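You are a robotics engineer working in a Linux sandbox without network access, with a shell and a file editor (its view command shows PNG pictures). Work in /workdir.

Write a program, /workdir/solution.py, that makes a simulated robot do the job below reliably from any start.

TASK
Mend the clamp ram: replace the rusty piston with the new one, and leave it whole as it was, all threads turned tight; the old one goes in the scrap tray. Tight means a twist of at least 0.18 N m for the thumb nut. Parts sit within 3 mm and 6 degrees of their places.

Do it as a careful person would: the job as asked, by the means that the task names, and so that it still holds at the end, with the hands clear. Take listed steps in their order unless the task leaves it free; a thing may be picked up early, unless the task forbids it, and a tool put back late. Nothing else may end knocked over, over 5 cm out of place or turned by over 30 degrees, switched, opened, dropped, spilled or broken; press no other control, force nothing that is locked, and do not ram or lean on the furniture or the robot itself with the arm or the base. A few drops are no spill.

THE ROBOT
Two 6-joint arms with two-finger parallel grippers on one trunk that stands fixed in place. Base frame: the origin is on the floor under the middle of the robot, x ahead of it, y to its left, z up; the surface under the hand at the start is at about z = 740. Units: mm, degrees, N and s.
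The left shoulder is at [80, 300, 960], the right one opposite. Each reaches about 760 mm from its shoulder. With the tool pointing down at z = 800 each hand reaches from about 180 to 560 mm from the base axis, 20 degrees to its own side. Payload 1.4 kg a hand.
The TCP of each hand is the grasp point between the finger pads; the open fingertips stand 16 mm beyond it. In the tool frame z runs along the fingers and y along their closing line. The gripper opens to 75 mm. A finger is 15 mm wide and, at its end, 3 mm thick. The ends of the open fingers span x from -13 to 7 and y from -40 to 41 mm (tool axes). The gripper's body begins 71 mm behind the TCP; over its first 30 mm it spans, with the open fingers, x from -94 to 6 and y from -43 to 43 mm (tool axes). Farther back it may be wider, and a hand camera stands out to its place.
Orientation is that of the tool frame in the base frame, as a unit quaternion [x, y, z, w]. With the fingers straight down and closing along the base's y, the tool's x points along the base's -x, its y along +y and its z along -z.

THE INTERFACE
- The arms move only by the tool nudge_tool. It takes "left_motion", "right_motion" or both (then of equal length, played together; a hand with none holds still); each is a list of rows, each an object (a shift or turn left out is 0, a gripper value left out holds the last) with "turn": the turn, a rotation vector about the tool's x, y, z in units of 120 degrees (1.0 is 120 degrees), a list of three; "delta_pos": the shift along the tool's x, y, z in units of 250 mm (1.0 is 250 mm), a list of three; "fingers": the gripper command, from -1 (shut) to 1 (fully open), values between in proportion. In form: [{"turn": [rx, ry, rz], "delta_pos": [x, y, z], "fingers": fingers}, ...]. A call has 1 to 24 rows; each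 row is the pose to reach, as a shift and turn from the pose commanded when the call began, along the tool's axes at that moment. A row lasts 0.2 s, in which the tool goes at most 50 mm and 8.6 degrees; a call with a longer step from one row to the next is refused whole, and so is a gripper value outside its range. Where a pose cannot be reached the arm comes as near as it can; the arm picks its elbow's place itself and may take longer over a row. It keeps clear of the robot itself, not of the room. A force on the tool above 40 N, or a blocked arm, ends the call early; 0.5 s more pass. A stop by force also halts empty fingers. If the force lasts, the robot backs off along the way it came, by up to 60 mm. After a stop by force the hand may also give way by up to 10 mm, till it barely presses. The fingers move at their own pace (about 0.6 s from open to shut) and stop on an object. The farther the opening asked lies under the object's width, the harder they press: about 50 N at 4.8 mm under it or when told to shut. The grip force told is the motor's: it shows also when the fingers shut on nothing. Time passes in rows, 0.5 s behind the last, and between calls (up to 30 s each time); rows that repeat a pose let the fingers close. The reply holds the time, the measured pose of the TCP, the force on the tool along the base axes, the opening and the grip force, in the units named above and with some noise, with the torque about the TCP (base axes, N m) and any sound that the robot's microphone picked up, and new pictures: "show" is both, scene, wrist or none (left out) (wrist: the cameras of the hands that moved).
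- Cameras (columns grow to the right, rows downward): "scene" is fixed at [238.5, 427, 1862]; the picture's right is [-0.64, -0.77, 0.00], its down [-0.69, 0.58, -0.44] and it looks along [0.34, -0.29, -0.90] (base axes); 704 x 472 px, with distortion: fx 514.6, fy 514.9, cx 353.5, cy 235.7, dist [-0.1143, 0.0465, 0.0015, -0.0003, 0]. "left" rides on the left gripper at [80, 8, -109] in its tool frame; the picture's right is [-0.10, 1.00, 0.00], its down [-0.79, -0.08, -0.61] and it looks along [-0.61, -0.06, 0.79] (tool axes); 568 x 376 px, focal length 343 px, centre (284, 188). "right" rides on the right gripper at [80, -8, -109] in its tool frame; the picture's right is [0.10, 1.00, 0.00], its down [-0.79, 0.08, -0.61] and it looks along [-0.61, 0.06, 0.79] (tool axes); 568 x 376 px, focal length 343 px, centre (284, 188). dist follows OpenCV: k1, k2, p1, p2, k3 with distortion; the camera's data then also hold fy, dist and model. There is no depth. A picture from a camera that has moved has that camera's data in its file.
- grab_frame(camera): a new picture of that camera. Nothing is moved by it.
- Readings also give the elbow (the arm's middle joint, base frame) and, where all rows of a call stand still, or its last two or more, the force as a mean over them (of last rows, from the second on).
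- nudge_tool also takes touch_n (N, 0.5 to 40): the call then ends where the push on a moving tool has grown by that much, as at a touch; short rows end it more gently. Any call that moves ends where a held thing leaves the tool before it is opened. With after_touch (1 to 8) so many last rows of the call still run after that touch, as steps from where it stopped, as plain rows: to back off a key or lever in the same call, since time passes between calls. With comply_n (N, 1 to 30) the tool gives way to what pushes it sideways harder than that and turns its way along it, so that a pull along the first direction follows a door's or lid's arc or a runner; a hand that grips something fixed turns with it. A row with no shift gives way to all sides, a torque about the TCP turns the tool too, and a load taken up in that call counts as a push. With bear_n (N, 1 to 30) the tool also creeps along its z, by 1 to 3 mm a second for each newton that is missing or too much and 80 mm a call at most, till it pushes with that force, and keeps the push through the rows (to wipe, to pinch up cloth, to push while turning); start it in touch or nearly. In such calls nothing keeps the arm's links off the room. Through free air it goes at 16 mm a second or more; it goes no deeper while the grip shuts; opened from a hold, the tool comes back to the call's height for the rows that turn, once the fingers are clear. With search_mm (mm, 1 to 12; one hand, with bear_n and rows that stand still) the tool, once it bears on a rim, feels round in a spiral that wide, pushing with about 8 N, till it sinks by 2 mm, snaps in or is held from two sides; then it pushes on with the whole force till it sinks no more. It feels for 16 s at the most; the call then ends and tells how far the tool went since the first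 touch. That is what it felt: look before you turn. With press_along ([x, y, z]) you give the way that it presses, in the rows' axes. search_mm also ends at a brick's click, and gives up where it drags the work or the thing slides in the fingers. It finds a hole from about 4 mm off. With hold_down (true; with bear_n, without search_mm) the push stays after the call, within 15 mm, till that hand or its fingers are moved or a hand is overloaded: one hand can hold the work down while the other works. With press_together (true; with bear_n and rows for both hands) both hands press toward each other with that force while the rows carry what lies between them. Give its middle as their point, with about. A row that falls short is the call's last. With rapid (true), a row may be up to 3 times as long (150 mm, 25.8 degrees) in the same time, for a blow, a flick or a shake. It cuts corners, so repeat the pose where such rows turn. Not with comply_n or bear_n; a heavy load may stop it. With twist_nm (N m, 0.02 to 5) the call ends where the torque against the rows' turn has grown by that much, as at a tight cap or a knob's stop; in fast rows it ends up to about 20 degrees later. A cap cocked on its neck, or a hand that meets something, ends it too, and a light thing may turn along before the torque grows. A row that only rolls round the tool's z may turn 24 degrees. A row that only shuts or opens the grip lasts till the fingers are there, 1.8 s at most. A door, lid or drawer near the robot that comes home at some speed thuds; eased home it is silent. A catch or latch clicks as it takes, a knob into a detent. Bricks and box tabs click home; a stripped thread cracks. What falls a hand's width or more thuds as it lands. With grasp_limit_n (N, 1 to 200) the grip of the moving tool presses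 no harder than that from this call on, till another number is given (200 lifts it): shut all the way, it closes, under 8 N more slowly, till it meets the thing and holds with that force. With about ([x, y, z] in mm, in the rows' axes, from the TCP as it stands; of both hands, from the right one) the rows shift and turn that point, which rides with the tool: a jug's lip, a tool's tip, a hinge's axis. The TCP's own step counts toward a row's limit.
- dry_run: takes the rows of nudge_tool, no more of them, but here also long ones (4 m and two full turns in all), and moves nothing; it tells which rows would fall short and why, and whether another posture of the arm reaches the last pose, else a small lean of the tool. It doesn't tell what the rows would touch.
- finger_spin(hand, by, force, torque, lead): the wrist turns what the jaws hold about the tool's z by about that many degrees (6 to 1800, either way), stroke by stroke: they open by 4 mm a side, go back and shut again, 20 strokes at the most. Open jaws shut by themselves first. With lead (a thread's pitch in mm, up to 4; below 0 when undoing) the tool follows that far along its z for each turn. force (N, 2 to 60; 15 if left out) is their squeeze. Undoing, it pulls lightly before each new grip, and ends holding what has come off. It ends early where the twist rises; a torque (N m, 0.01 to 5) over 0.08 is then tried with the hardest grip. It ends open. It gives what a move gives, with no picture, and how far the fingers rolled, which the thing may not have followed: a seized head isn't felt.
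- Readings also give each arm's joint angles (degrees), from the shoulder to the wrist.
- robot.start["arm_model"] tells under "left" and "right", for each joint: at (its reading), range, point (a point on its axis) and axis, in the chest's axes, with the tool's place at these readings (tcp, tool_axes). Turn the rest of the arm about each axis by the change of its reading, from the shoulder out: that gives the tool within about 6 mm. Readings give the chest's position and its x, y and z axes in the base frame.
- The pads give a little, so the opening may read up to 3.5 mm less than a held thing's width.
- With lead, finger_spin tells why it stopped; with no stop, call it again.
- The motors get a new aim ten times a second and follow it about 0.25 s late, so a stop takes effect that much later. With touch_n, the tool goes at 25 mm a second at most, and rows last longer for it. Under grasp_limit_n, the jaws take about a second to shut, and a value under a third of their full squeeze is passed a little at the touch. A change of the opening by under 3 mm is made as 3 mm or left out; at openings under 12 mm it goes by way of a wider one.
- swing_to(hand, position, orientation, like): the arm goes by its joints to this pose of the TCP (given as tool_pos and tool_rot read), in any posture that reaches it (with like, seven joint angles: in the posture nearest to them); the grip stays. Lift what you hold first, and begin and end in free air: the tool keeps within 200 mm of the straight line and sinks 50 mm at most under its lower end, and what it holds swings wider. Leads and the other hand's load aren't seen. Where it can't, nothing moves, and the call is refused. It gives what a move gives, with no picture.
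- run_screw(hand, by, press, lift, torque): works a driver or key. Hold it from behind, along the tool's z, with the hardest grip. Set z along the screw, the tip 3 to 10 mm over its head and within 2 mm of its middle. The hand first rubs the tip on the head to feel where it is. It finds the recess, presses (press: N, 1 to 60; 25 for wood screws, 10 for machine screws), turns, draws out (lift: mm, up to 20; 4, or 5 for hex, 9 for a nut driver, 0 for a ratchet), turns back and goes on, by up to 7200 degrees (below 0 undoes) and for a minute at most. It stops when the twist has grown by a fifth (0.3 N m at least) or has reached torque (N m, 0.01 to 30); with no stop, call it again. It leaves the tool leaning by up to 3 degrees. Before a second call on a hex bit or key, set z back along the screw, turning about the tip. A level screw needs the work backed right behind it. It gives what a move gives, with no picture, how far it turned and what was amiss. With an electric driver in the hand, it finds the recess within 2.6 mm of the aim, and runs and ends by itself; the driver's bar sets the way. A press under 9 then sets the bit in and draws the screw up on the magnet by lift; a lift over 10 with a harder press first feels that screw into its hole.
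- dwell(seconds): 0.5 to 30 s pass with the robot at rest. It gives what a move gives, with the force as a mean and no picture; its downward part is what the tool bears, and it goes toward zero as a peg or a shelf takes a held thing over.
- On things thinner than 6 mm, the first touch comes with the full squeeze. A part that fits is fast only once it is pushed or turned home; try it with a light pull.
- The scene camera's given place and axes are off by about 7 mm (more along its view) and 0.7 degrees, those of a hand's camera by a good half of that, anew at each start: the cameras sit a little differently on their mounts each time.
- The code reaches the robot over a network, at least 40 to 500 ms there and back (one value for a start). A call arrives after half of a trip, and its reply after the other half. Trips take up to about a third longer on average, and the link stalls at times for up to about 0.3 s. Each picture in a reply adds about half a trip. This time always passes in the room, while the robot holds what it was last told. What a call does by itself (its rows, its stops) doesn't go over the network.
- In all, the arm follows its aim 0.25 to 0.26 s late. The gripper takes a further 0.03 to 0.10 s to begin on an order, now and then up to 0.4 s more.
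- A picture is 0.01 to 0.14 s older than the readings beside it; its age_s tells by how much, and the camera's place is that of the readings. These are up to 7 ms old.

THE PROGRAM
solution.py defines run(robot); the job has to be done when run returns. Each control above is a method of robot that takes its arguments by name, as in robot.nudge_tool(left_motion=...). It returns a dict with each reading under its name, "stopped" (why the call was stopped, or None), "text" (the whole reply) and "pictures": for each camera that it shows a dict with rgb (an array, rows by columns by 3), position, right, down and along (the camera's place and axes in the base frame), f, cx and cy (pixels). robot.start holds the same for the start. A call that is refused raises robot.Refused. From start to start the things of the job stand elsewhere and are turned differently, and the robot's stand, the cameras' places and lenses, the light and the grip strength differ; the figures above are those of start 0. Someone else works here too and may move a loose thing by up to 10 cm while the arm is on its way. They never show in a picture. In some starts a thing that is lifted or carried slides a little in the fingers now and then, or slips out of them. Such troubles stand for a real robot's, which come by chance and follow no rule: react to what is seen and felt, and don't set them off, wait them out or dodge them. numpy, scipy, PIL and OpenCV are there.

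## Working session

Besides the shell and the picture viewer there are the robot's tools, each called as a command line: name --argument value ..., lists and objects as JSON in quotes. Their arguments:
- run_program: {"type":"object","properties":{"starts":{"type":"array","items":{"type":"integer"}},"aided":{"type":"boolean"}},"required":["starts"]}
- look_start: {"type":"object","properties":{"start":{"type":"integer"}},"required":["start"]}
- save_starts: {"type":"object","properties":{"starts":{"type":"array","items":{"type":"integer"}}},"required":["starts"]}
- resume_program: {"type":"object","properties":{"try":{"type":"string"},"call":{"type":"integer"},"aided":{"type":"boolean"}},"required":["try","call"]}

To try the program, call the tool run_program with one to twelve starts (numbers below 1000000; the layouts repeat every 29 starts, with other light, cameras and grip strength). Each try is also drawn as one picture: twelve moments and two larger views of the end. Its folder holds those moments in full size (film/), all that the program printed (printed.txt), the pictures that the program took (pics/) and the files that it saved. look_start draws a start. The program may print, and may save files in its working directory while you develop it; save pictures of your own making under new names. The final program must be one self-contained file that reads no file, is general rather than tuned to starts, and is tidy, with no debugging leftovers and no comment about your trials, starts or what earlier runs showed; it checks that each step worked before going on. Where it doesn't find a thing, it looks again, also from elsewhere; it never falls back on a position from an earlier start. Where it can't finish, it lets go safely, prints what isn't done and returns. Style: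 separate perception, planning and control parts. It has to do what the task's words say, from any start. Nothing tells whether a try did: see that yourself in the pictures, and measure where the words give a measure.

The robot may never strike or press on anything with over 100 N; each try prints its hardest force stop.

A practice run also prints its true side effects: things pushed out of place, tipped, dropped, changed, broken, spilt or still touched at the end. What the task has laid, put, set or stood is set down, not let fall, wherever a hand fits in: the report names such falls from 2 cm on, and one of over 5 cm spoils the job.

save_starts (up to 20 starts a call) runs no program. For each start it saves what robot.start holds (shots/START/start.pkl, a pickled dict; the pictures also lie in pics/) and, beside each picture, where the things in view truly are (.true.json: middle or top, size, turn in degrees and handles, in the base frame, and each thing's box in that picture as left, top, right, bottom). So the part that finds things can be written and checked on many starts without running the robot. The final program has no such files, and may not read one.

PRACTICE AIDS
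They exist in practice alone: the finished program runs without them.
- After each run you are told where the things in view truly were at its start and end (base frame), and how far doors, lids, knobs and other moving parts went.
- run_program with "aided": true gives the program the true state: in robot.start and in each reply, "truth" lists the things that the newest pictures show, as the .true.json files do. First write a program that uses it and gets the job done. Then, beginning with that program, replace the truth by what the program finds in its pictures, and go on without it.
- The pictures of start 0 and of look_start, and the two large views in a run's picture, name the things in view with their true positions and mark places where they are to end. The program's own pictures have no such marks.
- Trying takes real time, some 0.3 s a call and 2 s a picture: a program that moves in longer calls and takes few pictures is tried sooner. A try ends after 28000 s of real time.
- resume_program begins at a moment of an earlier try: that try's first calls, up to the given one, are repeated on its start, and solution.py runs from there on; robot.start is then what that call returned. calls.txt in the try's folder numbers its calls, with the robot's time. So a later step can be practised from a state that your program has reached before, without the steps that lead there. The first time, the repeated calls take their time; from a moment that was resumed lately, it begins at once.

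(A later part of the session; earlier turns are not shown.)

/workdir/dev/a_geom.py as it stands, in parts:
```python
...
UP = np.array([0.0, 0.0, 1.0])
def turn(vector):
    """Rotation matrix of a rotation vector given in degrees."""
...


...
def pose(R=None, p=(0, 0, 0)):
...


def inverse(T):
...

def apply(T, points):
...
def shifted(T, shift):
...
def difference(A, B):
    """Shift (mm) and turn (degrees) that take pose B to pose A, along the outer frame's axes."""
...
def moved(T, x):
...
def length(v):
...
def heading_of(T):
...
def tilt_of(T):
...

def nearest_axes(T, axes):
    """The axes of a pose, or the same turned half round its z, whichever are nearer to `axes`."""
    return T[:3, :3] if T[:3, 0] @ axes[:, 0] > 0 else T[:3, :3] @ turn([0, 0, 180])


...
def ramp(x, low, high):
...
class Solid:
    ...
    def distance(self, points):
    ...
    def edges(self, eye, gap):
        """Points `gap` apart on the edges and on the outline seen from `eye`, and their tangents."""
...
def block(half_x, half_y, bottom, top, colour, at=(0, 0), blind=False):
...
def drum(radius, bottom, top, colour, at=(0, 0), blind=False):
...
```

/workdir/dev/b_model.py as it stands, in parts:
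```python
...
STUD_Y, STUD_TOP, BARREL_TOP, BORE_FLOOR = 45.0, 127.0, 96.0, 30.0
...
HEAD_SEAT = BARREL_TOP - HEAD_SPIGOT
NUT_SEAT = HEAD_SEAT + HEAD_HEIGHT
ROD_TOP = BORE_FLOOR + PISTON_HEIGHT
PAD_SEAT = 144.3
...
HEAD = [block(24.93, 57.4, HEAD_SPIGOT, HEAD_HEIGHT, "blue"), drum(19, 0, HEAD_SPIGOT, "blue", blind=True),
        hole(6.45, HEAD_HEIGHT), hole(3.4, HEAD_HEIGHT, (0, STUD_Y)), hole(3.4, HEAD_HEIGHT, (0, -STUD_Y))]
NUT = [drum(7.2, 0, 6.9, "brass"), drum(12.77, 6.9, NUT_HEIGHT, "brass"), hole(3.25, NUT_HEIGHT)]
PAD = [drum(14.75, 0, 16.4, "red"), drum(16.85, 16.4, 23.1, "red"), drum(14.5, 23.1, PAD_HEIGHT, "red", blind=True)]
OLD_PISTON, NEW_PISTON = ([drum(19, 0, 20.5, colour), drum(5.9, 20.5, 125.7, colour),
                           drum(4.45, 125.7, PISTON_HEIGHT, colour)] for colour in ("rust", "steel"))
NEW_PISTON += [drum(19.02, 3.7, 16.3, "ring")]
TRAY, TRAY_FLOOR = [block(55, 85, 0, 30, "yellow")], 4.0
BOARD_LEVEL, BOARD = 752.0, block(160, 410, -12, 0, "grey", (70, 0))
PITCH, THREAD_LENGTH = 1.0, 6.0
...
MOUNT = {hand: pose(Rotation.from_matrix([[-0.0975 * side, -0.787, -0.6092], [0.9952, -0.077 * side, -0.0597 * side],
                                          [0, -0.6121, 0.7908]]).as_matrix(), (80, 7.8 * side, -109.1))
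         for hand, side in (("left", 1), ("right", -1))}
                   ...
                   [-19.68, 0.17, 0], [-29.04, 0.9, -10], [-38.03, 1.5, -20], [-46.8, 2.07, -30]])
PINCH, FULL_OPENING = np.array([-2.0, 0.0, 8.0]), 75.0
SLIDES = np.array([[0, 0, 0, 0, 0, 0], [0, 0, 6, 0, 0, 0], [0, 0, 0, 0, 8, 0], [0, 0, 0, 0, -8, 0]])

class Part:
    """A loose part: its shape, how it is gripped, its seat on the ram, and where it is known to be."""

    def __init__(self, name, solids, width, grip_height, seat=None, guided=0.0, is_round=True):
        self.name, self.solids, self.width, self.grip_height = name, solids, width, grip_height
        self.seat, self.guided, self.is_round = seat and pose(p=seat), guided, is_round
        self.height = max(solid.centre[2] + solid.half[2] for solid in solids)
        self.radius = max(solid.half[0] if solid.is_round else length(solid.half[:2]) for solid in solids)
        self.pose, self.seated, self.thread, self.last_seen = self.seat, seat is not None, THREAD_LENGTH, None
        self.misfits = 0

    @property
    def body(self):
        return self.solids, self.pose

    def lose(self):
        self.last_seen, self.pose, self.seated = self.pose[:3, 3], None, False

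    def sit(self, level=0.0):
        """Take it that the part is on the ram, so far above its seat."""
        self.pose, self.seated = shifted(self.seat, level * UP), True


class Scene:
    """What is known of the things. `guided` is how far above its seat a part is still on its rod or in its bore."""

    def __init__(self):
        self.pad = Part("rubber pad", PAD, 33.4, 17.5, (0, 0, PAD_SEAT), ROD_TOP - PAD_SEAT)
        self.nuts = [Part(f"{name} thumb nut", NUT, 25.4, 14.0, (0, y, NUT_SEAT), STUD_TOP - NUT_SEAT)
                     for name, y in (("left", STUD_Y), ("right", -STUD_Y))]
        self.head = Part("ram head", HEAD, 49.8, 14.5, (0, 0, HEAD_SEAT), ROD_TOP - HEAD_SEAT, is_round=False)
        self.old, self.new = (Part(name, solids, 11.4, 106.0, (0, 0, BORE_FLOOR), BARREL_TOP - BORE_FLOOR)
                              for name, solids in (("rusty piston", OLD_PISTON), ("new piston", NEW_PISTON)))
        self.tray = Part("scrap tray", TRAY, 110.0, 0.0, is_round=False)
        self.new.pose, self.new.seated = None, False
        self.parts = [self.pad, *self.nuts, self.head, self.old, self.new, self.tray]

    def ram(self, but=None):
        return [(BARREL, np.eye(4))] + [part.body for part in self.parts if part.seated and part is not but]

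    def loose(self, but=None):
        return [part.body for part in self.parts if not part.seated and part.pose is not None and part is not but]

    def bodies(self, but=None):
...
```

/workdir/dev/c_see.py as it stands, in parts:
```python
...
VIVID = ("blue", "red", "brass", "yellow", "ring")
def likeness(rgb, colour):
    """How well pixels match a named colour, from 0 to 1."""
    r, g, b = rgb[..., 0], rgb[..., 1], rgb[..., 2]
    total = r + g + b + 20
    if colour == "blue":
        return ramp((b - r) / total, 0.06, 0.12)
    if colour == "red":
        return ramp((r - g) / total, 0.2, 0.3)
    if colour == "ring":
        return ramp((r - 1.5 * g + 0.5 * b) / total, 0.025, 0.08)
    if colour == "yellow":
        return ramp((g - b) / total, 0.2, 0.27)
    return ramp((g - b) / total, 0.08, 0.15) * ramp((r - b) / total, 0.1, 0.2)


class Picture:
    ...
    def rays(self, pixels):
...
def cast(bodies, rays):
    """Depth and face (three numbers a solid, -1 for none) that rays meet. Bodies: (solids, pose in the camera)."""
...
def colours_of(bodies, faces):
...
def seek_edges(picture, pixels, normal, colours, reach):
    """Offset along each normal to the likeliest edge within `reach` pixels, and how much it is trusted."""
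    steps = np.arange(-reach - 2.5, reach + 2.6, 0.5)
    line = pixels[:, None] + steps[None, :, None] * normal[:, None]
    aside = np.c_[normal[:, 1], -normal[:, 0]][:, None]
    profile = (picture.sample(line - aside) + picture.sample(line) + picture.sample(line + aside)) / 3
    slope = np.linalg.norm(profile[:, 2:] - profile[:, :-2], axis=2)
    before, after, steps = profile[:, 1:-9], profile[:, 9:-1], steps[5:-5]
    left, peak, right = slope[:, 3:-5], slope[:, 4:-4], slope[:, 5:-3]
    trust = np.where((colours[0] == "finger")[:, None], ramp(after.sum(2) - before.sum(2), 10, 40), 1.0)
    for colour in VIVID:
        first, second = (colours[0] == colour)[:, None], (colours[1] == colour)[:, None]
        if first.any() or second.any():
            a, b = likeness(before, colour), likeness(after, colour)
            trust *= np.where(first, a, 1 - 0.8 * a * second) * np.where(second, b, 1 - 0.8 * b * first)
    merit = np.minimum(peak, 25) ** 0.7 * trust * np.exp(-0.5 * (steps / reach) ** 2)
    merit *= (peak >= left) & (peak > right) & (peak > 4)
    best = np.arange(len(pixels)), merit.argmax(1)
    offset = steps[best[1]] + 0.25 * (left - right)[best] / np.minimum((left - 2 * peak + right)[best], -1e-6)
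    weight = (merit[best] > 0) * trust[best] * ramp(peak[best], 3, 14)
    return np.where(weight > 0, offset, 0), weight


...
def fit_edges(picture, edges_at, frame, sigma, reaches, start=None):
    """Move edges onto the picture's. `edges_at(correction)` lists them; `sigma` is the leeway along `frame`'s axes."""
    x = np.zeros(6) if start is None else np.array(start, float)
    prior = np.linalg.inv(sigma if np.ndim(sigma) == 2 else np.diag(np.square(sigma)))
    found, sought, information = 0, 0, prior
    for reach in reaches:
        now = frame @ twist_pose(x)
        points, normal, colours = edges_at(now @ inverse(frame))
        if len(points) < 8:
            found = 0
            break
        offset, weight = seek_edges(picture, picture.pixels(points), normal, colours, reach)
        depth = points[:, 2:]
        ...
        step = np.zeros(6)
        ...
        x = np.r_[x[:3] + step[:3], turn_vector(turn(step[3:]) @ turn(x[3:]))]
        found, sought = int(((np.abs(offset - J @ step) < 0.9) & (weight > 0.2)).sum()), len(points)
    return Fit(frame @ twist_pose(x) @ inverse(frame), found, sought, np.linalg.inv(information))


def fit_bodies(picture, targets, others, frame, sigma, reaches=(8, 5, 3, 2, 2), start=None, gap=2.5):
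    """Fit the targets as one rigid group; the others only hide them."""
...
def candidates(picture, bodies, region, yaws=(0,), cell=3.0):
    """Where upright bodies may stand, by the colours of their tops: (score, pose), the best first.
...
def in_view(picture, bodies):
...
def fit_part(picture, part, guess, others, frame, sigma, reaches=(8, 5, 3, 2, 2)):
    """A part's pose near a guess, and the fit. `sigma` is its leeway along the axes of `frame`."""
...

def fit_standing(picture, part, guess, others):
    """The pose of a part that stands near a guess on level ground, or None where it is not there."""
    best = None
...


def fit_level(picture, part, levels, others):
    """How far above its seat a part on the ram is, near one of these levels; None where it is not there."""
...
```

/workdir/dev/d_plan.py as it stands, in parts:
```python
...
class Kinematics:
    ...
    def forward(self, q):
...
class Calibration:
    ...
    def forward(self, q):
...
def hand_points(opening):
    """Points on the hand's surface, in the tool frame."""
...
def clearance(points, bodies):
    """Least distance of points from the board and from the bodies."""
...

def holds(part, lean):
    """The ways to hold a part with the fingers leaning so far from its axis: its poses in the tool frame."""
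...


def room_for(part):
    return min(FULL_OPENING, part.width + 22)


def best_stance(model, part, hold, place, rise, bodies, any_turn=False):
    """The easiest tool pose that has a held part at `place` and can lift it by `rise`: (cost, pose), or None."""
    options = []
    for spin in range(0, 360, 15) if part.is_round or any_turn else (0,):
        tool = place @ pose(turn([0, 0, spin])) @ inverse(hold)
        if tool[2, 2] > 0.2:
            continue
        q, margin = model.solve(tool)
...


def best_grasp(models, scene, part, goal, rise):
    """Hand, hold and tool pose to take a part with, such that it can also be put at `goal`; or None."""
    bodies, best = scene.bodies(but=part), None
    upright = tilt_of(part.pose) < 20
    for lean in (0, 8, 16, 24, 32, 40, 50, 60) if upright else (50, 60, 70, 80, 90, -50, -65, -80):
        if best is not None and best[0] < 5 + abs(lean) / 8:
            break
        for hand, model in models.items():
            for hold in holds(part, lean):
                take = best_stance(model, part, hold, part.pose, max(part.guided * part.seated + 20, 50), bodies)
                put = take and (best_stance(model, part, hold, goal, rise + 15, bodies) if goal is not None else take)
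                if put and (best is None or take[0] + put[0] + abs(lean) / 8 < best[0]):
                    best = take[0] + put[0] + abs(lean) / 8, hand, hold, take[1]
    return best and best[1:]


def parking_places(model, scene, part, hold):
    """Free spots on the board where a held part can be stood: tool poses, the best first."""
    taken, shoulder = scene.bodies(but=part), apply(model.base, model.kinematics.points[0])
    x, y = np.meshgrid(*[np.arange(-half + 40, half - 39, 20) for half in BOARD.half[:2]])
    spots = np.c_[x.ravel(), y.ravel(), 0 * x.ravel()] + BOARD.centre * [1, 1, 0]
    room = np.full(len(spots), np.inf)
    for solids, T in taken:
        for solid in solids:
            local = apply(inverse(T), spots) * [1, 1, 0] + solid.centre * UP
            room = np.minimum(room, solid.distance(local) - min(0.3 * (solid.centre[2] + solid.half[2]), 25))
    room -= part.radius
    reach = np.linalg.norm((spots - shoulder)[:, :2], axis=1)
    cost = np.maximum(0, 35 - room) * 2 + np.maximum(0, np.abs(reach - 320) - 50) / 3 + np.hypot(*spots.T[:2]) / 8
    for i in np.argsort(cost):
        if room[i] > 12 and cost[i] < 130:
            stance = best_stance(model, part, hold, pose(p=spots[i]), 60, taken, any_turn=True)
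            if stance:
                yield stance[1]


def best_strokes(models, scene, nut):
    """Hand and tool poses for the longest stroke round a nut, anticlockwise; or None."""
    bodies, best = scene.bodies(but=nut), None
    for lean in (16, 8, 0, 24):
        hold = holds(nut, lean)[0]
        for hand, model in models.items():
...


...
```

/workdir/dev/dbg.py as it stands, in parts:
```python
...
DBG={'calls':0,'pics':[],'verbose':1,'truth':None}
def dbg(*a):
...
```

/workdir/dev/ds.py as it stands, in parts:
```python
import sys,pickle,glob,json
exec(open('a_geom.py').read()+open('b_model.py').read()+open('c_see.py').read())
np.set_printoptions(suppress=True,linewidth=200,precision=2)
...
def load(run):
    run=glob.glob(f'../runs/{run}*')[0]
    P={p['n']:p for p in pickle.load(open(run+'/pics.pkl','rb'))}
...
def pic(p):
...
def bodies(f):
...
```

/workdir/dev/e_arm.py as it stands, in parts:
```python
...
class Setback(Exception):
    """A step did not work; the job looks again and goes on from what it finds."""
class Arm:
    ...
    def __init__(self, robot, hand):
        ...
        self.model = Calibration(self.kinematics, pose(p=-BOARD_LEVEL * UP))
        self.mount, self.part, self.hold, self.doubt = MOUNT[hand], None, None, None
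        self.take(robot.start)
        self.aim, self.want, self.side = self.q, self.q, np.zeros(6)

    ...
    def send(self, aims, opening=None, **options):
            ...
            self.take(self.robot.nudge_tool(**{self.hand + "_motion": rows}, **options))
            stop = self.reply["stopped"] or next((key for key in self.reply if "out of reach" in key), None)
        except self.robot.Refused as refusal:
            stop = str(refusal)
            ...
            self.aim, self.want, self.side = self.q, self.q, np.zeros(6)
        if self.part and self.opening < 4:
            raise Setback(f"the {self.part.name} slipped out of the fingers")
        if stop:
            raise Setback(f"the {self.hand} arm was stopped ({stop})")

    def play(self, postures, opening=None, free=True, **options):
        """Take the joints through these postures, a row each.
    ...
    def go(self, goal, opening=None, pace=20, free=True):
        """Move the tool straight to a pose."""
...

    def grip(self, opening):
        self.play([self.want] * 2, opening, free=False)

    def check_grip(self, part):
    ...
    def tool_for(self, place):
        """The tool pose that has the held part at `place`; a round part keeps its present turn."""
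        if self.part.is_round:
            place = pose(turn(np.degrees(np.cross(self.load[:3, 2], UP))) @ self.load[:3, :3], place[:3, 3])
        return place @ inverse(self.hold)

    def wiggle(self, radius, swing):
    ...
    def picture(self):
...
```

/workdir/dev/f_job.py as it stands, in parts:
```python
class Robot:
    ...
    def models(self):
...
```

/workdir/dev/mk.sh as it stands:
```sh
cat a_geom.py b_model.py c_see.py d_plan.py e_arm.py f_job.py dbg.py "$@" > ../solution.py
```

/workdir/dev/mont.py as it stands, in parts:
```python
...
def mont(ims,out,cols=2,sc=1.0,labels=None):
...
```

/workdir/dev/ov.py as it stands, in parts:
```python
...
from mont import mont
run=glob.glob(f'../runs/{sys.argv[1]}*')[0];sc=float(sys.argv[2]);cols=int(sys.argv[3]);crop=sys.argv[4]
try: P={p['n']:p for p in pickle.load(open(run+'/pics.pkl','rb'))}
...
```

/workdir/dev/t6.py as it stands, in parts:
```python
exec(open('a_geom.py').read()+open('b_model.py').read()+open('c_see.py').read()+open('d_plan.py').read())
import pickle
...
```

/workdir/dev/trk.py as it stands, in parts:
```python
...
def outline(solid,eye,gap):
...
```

View /tmp/a.png

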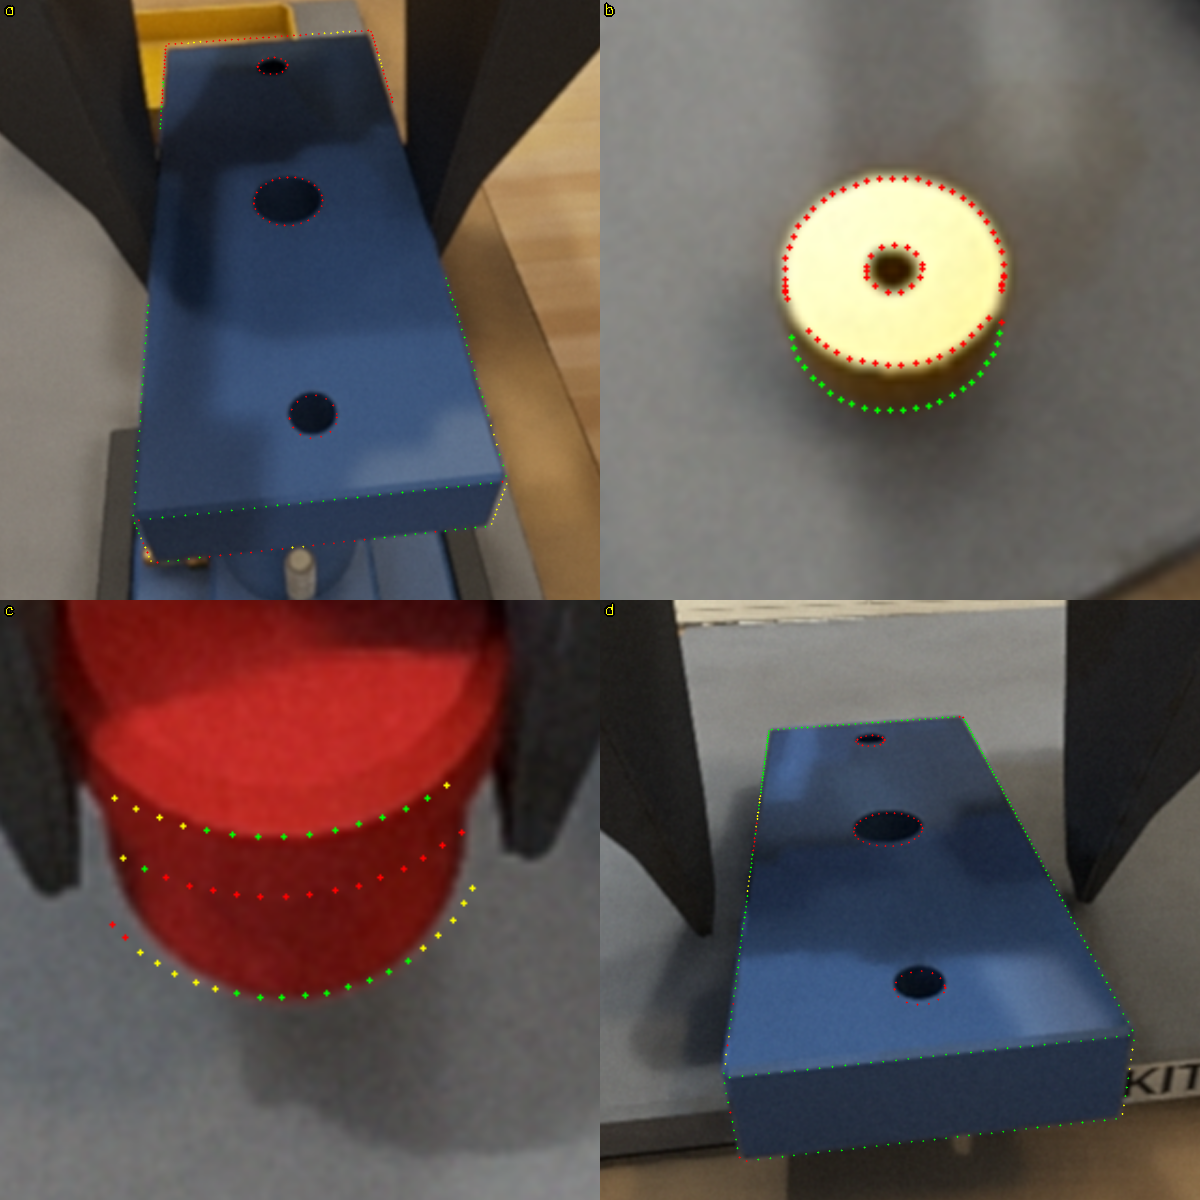

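```bash
cd /workdir/dev; cp c_see.py old_c_see.py; python3 - <<'E'
s=open('c_see.py').read()
s=s.replace('''    return ramp((g - b) / total, 0.08, 0.15) * ramp((r - b) / total, 0.1, 0.2)
''','''    if colour == "rust":
        return ramp((r - b) / total, 0.1, 0.16) * ramp((r - g) / total, 0.05, 0.09)
    glare = ramp(np.minimum(r, g), 215, 240)
    return np.maximum(ramp((g - b) / total, 0.08, 0.15) * ramp((r - b) / total, 0.1, 0.2), glare)
''')
s=s.replace('''    trust = np.where((colours[0] == "finger")[:, None], ramp(after.sum(2) - before.sum(2), 10, 40), 1.0)
    for colour in VIVID:
        first, second = (colours[0] == colour)[:, None], (colours[1] == colour)[:, None]
        if first.any() or second.any():
''','''    darker = np.diff(np.isin(colours, ("finger", "hole")).astype(int), axis=0).T
    trust = np.where(darker, ramp(darker * (before.sum(2) - after.sum(2)), 10, 40), 1.0)
    for colour in VIVID:
        first, second = (colours == colour)[..., None] & (darker == 0)
        if first.any() or second.any():
''')
s=s.replace('''        found, sought = int(((np.abs(offset - J @ step) < 0.9) & (weight > 0.2)).sum()), len(points)
''','''        near = np.abs(offset - J @ step) < np.maximum(0.9, 0.5 * picture.focal / depth[:, 0])
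        found, sought = int((near & (weight > 0.2)).sum()), len(points)
''')
open('c_see.py','w').write(s)
E
cat > t8.py <<'E'
exec(open('ds.py').read())
import collections
res=collections.defaultdict(list)
for run in sys.argv[1:]:
    P=load(run)
    for n in sorted(P):
        p=P[n];names={f[0] for f in p['fits']}-{'ram'}
        if not names: continue
        q=pic(p)
        ram=[bodies(f) for f in p['fits'] if f[0]=='ram']
        for name in names:
            f=max([f for f in p['fits'] if f[0]==name],key=lambda f:f[3]);B=bodies(f)
            others=[b for b in (ram[0] if ram else []) if length(b[1][:3,3]-B[0][1][:3,3])>8 or len(b[0])!=len(B[0][0])]
            gap=2.5 if 'head' in name else 1.5
            fit=fit_bodies(q,B,others,B[0][1],[3,3,2,.7,.7,2],gap=gap)
            bad=[]
            for d in ((28,0,0),(0,-28,0)):
                B2=[(B[0][0],B[0][1]@pose(p=d))]
                ff=fit_bodies(q,B2,others,B2[0][1],[10,10,2,.7,.7,2],(12,8,5,3,2,2),gap=gap)
                if length((ff.correction@B2[0][1])[:3,3]-B[0][1][:3,3])>5: bad.append(ff.share)
            res[name.replace('left ','').replace('right ','')].append((f[2],fit.share,fit.found,max(bad+[0]),run[-2:],n))
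for k,v in res.items():
    a=np.array([x[:4] for x in v]);print(k,len(v),'old',np.percentile(a[:,0],[0,10,25,50]),'new',np.percentile(a[:,1],[0,10,25,50]),'bad',np.percentile(a[:,3],[50,90,100]))
    print('  low',[(x[4],x[5],round(x[1],2),x[2]) for x in sorted(v,key=lambda x:x[1])[:10]])
    print('  bad',[(x[4],x[5],round(x[3],2)) for x in sorted(v,key=lambda x:-x[3])[:5]])
E
time python3 t8.py 022_start{12,0,7,17,1,24}/ 2>&1 | tail -20
```

```text
Traceback (most recent call last):
  File "/workdir/dev/t8.py", line 5, in <module>
    P=load(run)
  File "<string>", line 7, in load
FileNotFoundError: [Errno 2] No such file or directory: '../runs/022_start12/film/pics.pkl'
real	0m0.325s
user	0m0.492s
sys	0m0.032s
```

```bash
cd /workdir/dev; sed -i "s#run=glob.glob(f'../runs/{run}\*')\[0\]#run=f'../runs/{run}'#" ds.py; sed -i "s#run=glob.glob(f'../runs/{sys.argv\[1\]}\*')\[0\]#run=f'../runs/{sys.argv[1]}'#" ov.py; time python3 t8.py 022_start{12,0,7,17,1,24} 2>&1 | tail -20
```

```text
new piston 55 old [0.52 0.69 0.74 0.81] new [0.51 0.66 0.74 0.8 ] bad [0.31 0.44 0.99]
  low [('24', 178, 0.51, 130), ('24', 13, 0.52, 36), ('t1', 185, 0.61, 202), ('24', 199, 0.62, 192), ('24', 193, 0.65, 208), ('17', 192, 0.66, 202), ('17', 196, 0.68, 214), ('17', 218, 0.69, 229), ('t7', 191, 0.71, 234), ('24', 189, 0.72, 181)]
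  bad [('12', 180, 0.99), ('12', 15, 0.98), ('t7', 190, 0.64), ('t7', 194, 0.54), ('24', 178, 0.51)]
rubber pad 152 old [0.   0.33 0.39 0.7 ] new [0.   0.4  0.45 0.52] bad [0.01 0.46 0.58]
  low [('12', 630, 0.0, 0), ('17', 691, 0.0, 0), ('t1', 503, 0.29, 16), ('t1', 608, 0.34, 32), ('12', 604, 0.34, 28), ('t1', 603, 0.34, 20), ('t1', 479, 0.35, 33), ('t1', 568, 0.36, 34), ('t1', 506, 0.37, 22), ('12', 579, 0.37, 32)]
  bad [('17', 526, 0.58), ('17', 567, 0.58), ('17', 637, 0.58), ('17', 592, 0.57), ('t1', 504, 0.56)]
thumb nut 127 old [0.13 0.39 0.6  0.69] new [0.12 0.63 0.78 0.87] bad [0.05 0.12 0.28]
  low [('t7', 307, 0.12, 12), ('t7', 321, 0.13, 13), ('t7', 293, 0.15, 14), ('t7', 286, 0.17, 16), ('t7', 314, 0.19, 18), ('t7', 300, 0.22, 20), ('12', 318, 0.45, 43), ('t1', 304, 0.56, 55), ('12', 322, 0.57, 59), ('17', 365, 0.59, 57)]
  bad [('17', 367, 0.28), ('12', 322, 0.24), ('12', 318, 0.21), ('t1', 65, 0.18), ('t7', 295, 0.15)]
ram head 94 old [0.25 0.44 0.53 0.6 ] new [0.3  0.7  0.77 0.82] bad [0.33 0.48 0.77]
  low [('t7', 224, 0.3, 60), ('17', 274, 0.35, 68), ('17', 277, 0.51, 102), ('17', 250, 0.59, 116), ('t0', 141, 0.66, 111), ('t0', 144, 0.66, 115), ('17', 246, 0.67, 126), ('24', 149, 0.67, 112), ('24', 266, 0.68, 143), ('24', 256, 0.69, 145)]
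  bad [('t7', 240, 0.77), ('t7', 266, 0.74), ('17', 147, 0.51), ('24', 259, 0.51), ('12', 234, 0.51)]
rusty piston 15 old [0.59 0.67 0.7  0.74] new [0.7  0.72 0.77 0.85] bad [0.3  0.39 0.74]
  low [('t7', 174, 0.7, 85), ('24', 175, 0.71, 96), ('t7', 166, 0.74, 148), ('24', 167, 0.75, 151), ('24', 169, 0.8, 168), ('12', 168, 0.84, 151), ('t7', 168, 0.84, 170), ('t1', 160, 0.85, 153), ('t1', 162, 0.87, 161), ('12', 171, 0.89, 160)]
  bad [('t7', 166, 0.74), ('t1', 168, 0.39), ('t1', 162, 0.39), ('17', 173, 0.36), ('t1', 160, 0.35)]
real	1m22.538s
user	1m21.472s
sys	0m0.260s
```

```bash
cd /workdir/dev; cat > t9.py <<'E'
exec(open('ds.py').read())
from mont import mont
ims=[]
for run in ('022_start24','022_start7','022_start12','022_start17','022_start1'):
    P=load(run)
    ns=[n for n in sorted(P) if any(f[0]=='rusty piston' for f in P[n]['fits'])]
    for n in ns[-2:]:
        p=P[n];q=pic(p);f=max([f for f in p['fits'] if f[0]=='rusty piston'],key=lambda f:f[3]);B=bodies(f)
        v,u=np.mgrid[:376,:568];_,face=cast(B,q.rays(np.c_[u.ravel(),v.ravel()]))
        m=(face.reshape(u.shape)>=0)&(face.reshape(u.shape)<3)&(q.hidden==0)
        m=cv2.erode(m.astype(np.uint8),np.ones((5,5)))>0
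        px=q.image[m];t=px.sum(1)+20
        print(run,n,np.median(px,0),'r-b',np.percentile((px[:,0]-px[:,2])/t,[10,50,90]),'r-g',np.percentile((px[:,0]-px[:,1])/t,[10,50,90]),'g-b',np.percentile((px[:,1]-px[:,2])/t,[10,50,90]),'ring',likeness(px,'ring').mean(),'sum',np.percentile(t,[10,90]))
    ims.append(q.rgb[::-1,::-1,::-1].copy())
ims.append((255*np.dstack([likeness(q.image,'rust')]*3)).astype(np.uint8)[::-1,::-1].copy())
mont(ims,'/tmp/a.png',3,0.8,list('abcdef'))
E
python3 t9.py
```

```text
022_start24 169 [113.07  68.9   35.65] r-b [0.32 0.32 0.39] r-g [0.18 0.18 0.23] g-b [0.14 0.14 0.17] ring 0.9876141 sum [166.38 268.11]
022_start24 175 [215.33 167.46  55.79] r-b [0.34 0.35 0.35] r-g [0.1  0.1  0.11] g-b [0.23 0.24 0.25] ring 0.0 sum [454.79 465.45]
022_start7 168 [111.37  71.06  38.42] r-b [0.29 0.3  0.38] r-g [0.16 0.17 0.21] g-b [0.13 0.13 0.17] ring 0.9681479 sum [167.55 279.05]
numpy/_core/fromnumeric.py:3860: RuntimeWarning: Mean of empty slice.
  return _methods._mean(a, axis=axis, dtype=dtype,
numpy/_core/_methods.py:136: RuntimeWarning: invalid value encountered in divide
  ret = um.true_divide(
Traceback (most recent call last):
  File "/workdir/dev/t9.py", line 13, in <module>
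    print(run,n,np.median(px,0),'r-b',np.percentile((px[:,0]-px[:,2])/t,[10,50,90]),'r-g',np.percentile((px[:,0]-px[:,1])/t,[10,50,90]),'g-b',np.percentile((px[:,1]-px[:,2])/t,[10,50,90]),'ring',likeness(px,'ring').mean(),'sum',np.percentile(t,[10,90]))
                                      ~~~~~~~~~~~~~^^^^^^^^^^^^^^^^^^^^^^^^^^^^^^^^
IndexError: index -1 is out of bounds for axis 0 with size 0
```

View /tmp/a.png

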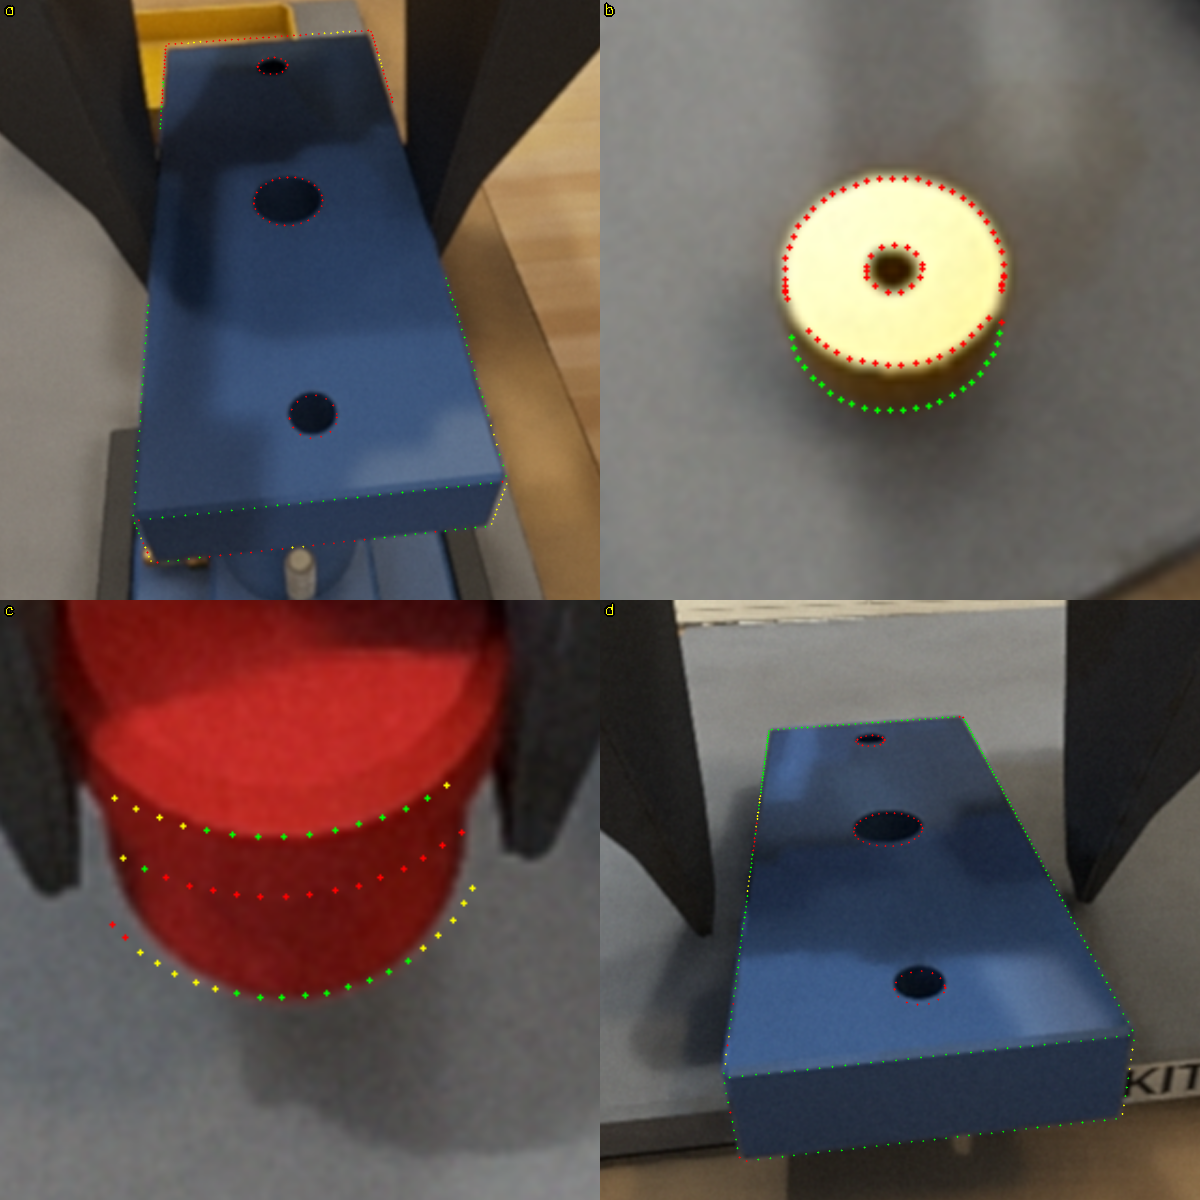

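```bash
cd /workdir/dev; mkdir -p v22; cp a_geom.py b_model.py old_c_see.py d_plan.py e_arm.py f_job.py v22/; python3 - <<'E'
import re
def sub(fn,pairs):
    s=open(fn).read()
    for a,b in pairs:
        assert s.count(a)==1,(fn,a,s.count(a))
        s=s.replace(a,b)
    open(fn,'w').write(s)

sub('a_geom.py',[('''def nearest_axes(T, axes):
    """The axes of a pose, or the same turned half round its z, whichever are nearer to `axes`."""
    return T[:3, :3] if T[:3, 0] @ axes[:, 0] > 0 else T[:3, :3] @ turn([0, 0, 180])
''','''def nearest_axes(T, axes, is_round):
    """The axes of a part's pose, turned about their z as its shape allows to be nearest to `axes`."""
    R = T[:3, :3].T @ axes
    spin = np.degrees(np.arctan2(R[1, 0] - R[0, 1], R[0, 0] + R[1, 1]))
    return T[:3, :3] @ turn([0, 0, spin if is_round else 180 * round(spin / 180)])
''')])

s=open('b_model.py').read()
s=s.replace('drum(19.02, 3.7, 16.3, "ring")','drum(19.02, 3.7, 16.3, "rust")')
a=s.index('class Part:');b=s.index('    def ram(self')
s=s[:a]+'''class Part:
    """A loose part: its shape, how it is handled, its seat on the ram, and where it is known to be.

    It is gripped `grips[0]` above its foot, or `grips[1]` if it has fallen over, to one of the `tilts`.
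    Up to `guided` above its seat it is still on its rod or in its bore. Its weight draws the arm down by up to `sag`.
    """

    def __init__(self, name, solids, width, grips, seat, guided, tilts=(0,), sag=0, squeeze=FULL_SQUEEZE):
        self.name, self.solids, self.width, self.grips, self.tilts = name, solids, width, grips, tilts
        self.seat, self.guided, self.sag, self.squeeze = pose(p=seat), guided - seat[2], sag, squeeze
        self.outline = np.vstack([solid.edges(UP, 6)[0] for solid in solids])
        self.height, self.radius = self.outline[:, 2].max(), np.hypot(*self.outline.T[:2]).max()
        self.mark = max(solids, key=lambda solid: solid.half[0])
        self.is_round = self.mark.is_round
        self.pose, self.seated, self.thread, self.last_seen = self.seat, True, THREAD_LENGTH, None

    @property
    def body(self):
        return self.solids, self.pose

    @property
    def level(self):
        return self.pose[2, 3] - self.seat[2, 3]

    @property
    def upright(self):
        return tilt_of(self.pose) < 20

    def resting(self, tilt, yaw=0.0):
        """Its pose when it touches level ground so tilted, with its widest piece over the origin."""
        R = turn([0, 0, yaw]) @ turn([0, tilt, 0])
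        return pose(R, -(self.outline @ R[2]).min() * UP - R @ self.mark.centre * [1, 1, 0])

    def lose(self):
        self.last_seen, self.pose, self.seated = self.pose[:3, 3], None, False

    def sit(self, level=0.0):
        """Take it that the part is on the ram, so far above its seat."""
        self.pose, self.seated = shifted(self.seat, level * UP), True
        self.thread = THREAD_LENGTH - min(level, THREAD_LENGTH)


class Scene:
    """What is known of the things. The pad is held gently, since its socket has to stay round."""

    def __init__(self):
        self.pad = Part("rubber pad", PAD, 33.4, (17.5, 16.5), (0, 0, PAD_SEAT), ROD_TOP, (0, 83, 180), squeeze=10)
        self.nuts = [Part(f"{name} thumb nut", NUT, 25.4, (14, 10), (0, y, NUT_SEAT), STUD_TOP, (0, 51, 90, 180))
                     for name, y in (("left", STUD_Y), ("right", -STUD_Y))]
        self.head = Part("ram head", HEAD, 49.8, (14.5, 14.5), (0, 0, HEAD_SEAT), ROD_TOP, sag=14)
        self.old, self.new = (Part(name, solids, 11.4, (106, 80), (0, 0, BORE_FLOOR), BARREL_TOP, (0, 97), sag=14)
                              for name, solids in (("rusty piston", OLD_PISTON), ("new piston", NEW_PISTON)))
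        self.new.pose, self.new.seated, self.tray = None, False, None
        self.parts = [self.pad, *self.nuts, self.head, self.old, self.new]

'''+s[b:]
s=s.replace('''        return [part.body for part in self.parts if not part.seated and part.pose is not None and part is not but]
''','''        parts = [part for part in self.parts if not part.seated and part.pose is not None and part is not but]
        return [part.body for part in parts] + ([] if self.tray is None else [(TRAY, self.tray)])
''')
s=s.replace('PINCH, FULL_OPENING = np.array([-2.0, 0.0, 8.0]), 75.0','PINCH, FULL_OPENING, FULL_SQUEEZE = np.array([-2.0, 0.0, 8.0]), 75.0, 200')
s=s.replace('''TRAY, TRAY_FLOOR = [block(55, 85, 0, 30, "yellow")], 4.0
''','''TRAY_FLOOR, TRAY_SHAPE = 4.0, block(55, 85, 0, 30, "yellow")
TRAY = [block(55, 85, 0, TRAY_FLOOR, "yellow")]
for _s in (-1, 1):
    TRAY += [block(2, 85, 0, 30, "yellow", (_s * 53, 0)), block(55, 2, 0, 30, "yellow", (0, _s * 83))]
''')
open('b_model.py','w').write(s)

s=open('c_see.py').read()
s=s.replace('''    if colour == "rust":
        return ramp((r - b) / total, 0.1, 0.16) * ramp((r - g) / total, 0.05, 0.09)
''','').replace('"ring"','"rust"')
a=s.index('def fit_standing');b=s.index('def fit_level')
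s=s[:a]+'''def fit_resting(picture, part, guess, others):
    """The pose of a part that rests on level ground near a guess, and the fit."""
    found, fit = fit_part(picture, part, guess, others, pose(p=apply(guess, part.mark.centre)),
                          [10, 10, 2, 0.7, 0.7, 10], (12, 8, 5, 3, 2, 2))
    return moved(guess, difference(found, guess) * [1, 1, 1, 0, 0, 1]), fit


def fit_nearby(picture, part, guess, others):
    """The pose of a part that rests as guessed and near the guess, or None where it is not there."""
    fits = []
    for shift in ((0, 0), (8, 0), (-8, 0), (0, 9), (0, -9)):
        fits.append(fit_resting(picture, part, shifted(guess, picture.camera[:3, :2] @ shift * [1, 1, 0]), others))
        if fits[-1][1].share > 0.7:
            break
    found, fit = max(fits, key=lambda pair: pair[1].found)
    return found if fit.share > 0.5 and fit.found > 15 else None


def search(picture, part, others):
    """Look all over the board, and on what stands on it, for a part lying in any way: its pose, or None."""
    eye, view = picture.camera[:3, 3], inverse(picture.camera)
    yaws = (0,) if part.is_round else range(0, 180, 15)
    for score, spot in candidates(picture, [([part.mark], np.eye(4))], (-120, -440, 260, 440, 0), yaws):
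        ray = apply(spot, part.mark.centre) - eye
        depth, face = cast(in_view(picture, others), view[None, :3, :3] @ ray)
        if colours_of(others, face)[0] == part.mark.colour:
            continue
        dbg('cand', score, spot[:3, 3])  # DBG
        fits, levels = [], {0} | ({max(eye[2] + depth[0] * ray[2], 0)} if face[0] >= 0 and face[0] % 3 == 2 else set())
        for level, tilt in itertools.product(levels, part.tilts):
            for yaw in range(0, 360, 24) if tilt % 180 else (heading_of(spot),):
                guess = shifted(part.resting(tilt, yaw), level * UP)
                guess[:2, 3] += (eye + ray * (apply(guess, part.mark.centre) - eye)[2] / ray[2])[:2]
                if clearance(apply(guess, part.outline), others) > -6:
                    fits.append(fit_resting(picture, part, guess, others))
        fits = [(found, fit) for found, fit in fits if fit.share > 0.5 and fit.found > 15]
        if fits:
            return max(fits, key=lambda pair: pair[1].found * pair[1].share ** 2 * (1.15 if pair[0][2, 2] > 0.9 else 1))[0]
    return None


'''+s[b:]
open('c_see.py','w').write(s)

s=open('d_plan.py').read()
a=s.index('def holds');b=s.index('def room_for')
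s=s[:a]+'''def holds(part, lean, grip_height, pinch=PINCH):
    """The ways to hold a part with the fingers leaning so far from its axis: its poses in the tool frame."""
    return [inverse(pose(R, grip_height * UP - R @ pinch))
            for R in (hand_axes(heading, lean) for heading in ((90,) if part.is_round else (90, -90)))]


'''+s[b:]
a=s.index('def best_grasp');b=s.index('def best_strokes')
s=s[:a]+'''def best_grasp(models, scene, part, goal, rise):
    """Hand, hold and tool pose to take an upright part with, such that it can also be put at `goal`; or None."""
    bodies, best = scene.bodies(but=part), None
    for lean in (0, 8, 16, 24, 32, 40, 50, 60):
        if best is not None and best[0] < 5 + lean / 8:
            break
        for (hand, model), hold in itertools.product(models.items(), holds(part, lean, part.grips[0])):
            take = best_stance(model, part, hold, part.pose, max(part.guided * part.seated + 20, 50), bodies)
            put = take and (best_stance(model, part, hold, goal, rise + 15, bodies) if goal is not None else take)
            if put and (best is None or take[0] + put[0] + lean / 8 < best[0]):
                best = take[0] + put[0] + lean / 8, hand, hold, take[1]
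    return best and best[1:]


def righting_grasp(models, scene, part):
    """Hand, hold and tool pose to take a fallen part with, the fingers as nearly along its axis as they can be."""
    bodies = scene.bodies(but=part)
    for gain, shallow in itertools.product((38, 30, 22, 14, 6, -4, -14), (0, 2.5, 5)):
        options = []
        for (hand, model), sign in itertools.product(models.items(), (1, -1)):
            pinch = PINCH + shallow * np.array([0.5, 0, 1])
            hold = holds(part, sign * (tilt_of(part.pose) - gain), part.grips[1], pinch)[0]
            take = best_stance(model, part, hold, part.pose, 50, bodies, step=5)
            if take:
                options.append((take[0], hand, hold, take[1]))
        if options:
            return min(options, key=lambda option: option[0])[1:]
    return None


def parking_places(model, scene, part, hold):
    """Free spots on the board for a held part, upright or else as nearly so as it can be: its poses, the best first."""
    taken, shoulder = scene.bodies(but=part), apply(model.base, model.kinematics.points[0])
    x, y = np.meshgrid(*[np.arange(-half + 40, half - 39, 20) for half in BOARD.half[:2]])
    spots = np.c_[x.ravel(), y.ravel(), 0 * x.ravel()] + BOARD.centre * [1, 1, 0]
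    room = (BOARD.half - np.abs(spots - BOARD.centre))[:, :2].min(1) - 20
    for solids, T in taken:
        for solid in solids:
            local = apply(inverse(T), spots) * [1, 1, 0] + solid.centre * UP
            room = np.minimum(room, solid.distance(local) - min(0.3 * (solid.centre[2] + solid.half[2]), 25))
    room -= part.radius
    reach = np.linalg.norm((spots - shoulder)[:, :2], axis=1)
    cost = np.maximum(0, 35 - room) * 2 + np.maximum(0, np.abs(reach - 320) - 50) / 3 + np.hypot(*spots.T[:2]) / 8
    order = [i for i in np.argsort(cost) if room[i] > 12 and cost[i] < 150]
    along = -hold[2, :3]
    for tilt in np.arange(0, np.degrees(np.arccos(along[2])) + 1, 8):
        rest = part.resting(0) if tilt == 0 else pose(turn(tilt * np.cross(along, UP) / length(along[:2])))
        rest[2, 3] -= apply(rest, part.outline)[:, 2].min()
        upright_hold = hold @ inverse(rest)
        if apply(inverse(upright_hold), hand_points(room_for(part)))[:, 2].min() > 1.5:
            for i in order[:60:3]:
                stance = best_stance(model, part, upright_hold, pose(p=spots[i]), 60, taken, any_turn=True)
                if stance:
                    yield stance[1] @ hold


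'''+s[b:]
s=s.replace('def best_stance(model, part, hold, place, rise, bodies, any_turn=False):','def best_stance(model, part, hold, place, rise, bodies, any_turn=False, step=15):')
s=s.replace('''    for spin in range(0, 360, 15) if part.is_round or any_turn else (0,):
        tool = place @ pose(turn([0, 0, spin])) @ inverse(hold)
        if tool[2, 2] > 0.2:
''','''    for spin in range(0, 360, step) if part.is_round or any_turn else (0,):
        tool = place @ pose(turn([0, 0, spin])) @ inverse(hold)
        if tool[2, 2] > 0 or abs(tool[2, 1]) > 0.06 + abs(hold[1, 2]):
''')
s=s.replace('hold = holds(nut, lean)[0]','hold = holds(nut, lean, nut.grips[0])[0]')
open('d_plan.py','w').write(s)

sub('e_arm.py',[('''            stop = self.reply["stopped"] or next((key for key in self.reply if "out of reach" in key), None)
''','''            stop = self.reply["stopped"]
'''),
('''        if self.part and self.opening < 4:
            raise Setback(f"the {self.part.name} slipped out of the fingers")
        if stop:
''','''        left_tool = "left the tool" in (stop or "")
        if self.part and (self.opening < 4 or left_tool):
            part, self.part = self.part, None
            part.pose = self.load
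            part.lose()
            raise Setback(f"the {part.name} slipped out of the fingers")
        if stop and not left_tool:
'''),
('''    def grip(self, opening):
        self.play([self.want] * 2, opening, free=False)
''','''    def steer(self, place, height, pace):
        """Want the held part `height` above `place`, making up for how far it has drifted off that upright."""
        goal = moved(self.model.forward(self.want) @ self.hold, 0.8 * difference(place, self.load))
        goal[2, 3] = place[2, 3] + height
        self.go(goal @ inverse(self.hold), pace=pace, free=False)

    def grip(self, opening, squeeze=FULL_SQUEEZE):
        options = {} if squeeze == self.limit else {"grasp_limit_n": squeeze}
        self.limit = squeeze
        self.play([self.want] * (2 if squeeze == FULL_SQUEEZE else 6), opening, free=False, **options)
'''),
('''        self.mount, self.part, self.hold, self.doubt = MOUNT[hand], None, None, None
''','''        self.mount, self.part, self.hold, self.doubt, self.limit = MOUNT[hand], None, None, None, FULL_SQUEEZE
'''),
('''        if self.part.is_round:
            place = pose(turn(np.degrees(np.cross(self.load[:3, 2], UP))) @ self.load[:3, :3], place[:3, 3])
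        return place @ inverse(self.hold)
''','''        return pose(nearest_axes(place, self.load[:3, :3], self.part.is_round), place[:3, 3]) @ inverse(self.hold)
'''),
])
E
grep -n "def holds" -B3 -A3 d_plan.py | head -20
```

```text
147-    return least
148-
149-
150:def holds(part, lean, grip_height, pinch=PINCH):
151-    """The ways to hold a part with the fingers leaning so far from its axis: its poses in the tool frame."""
152-    return [inverse(pose(R, grip_height * UP - R @ pinch))
153-            for R in (hand_axes(heading, lean) for heading in ((90,) if part.is_round else (90, -90)))]
```

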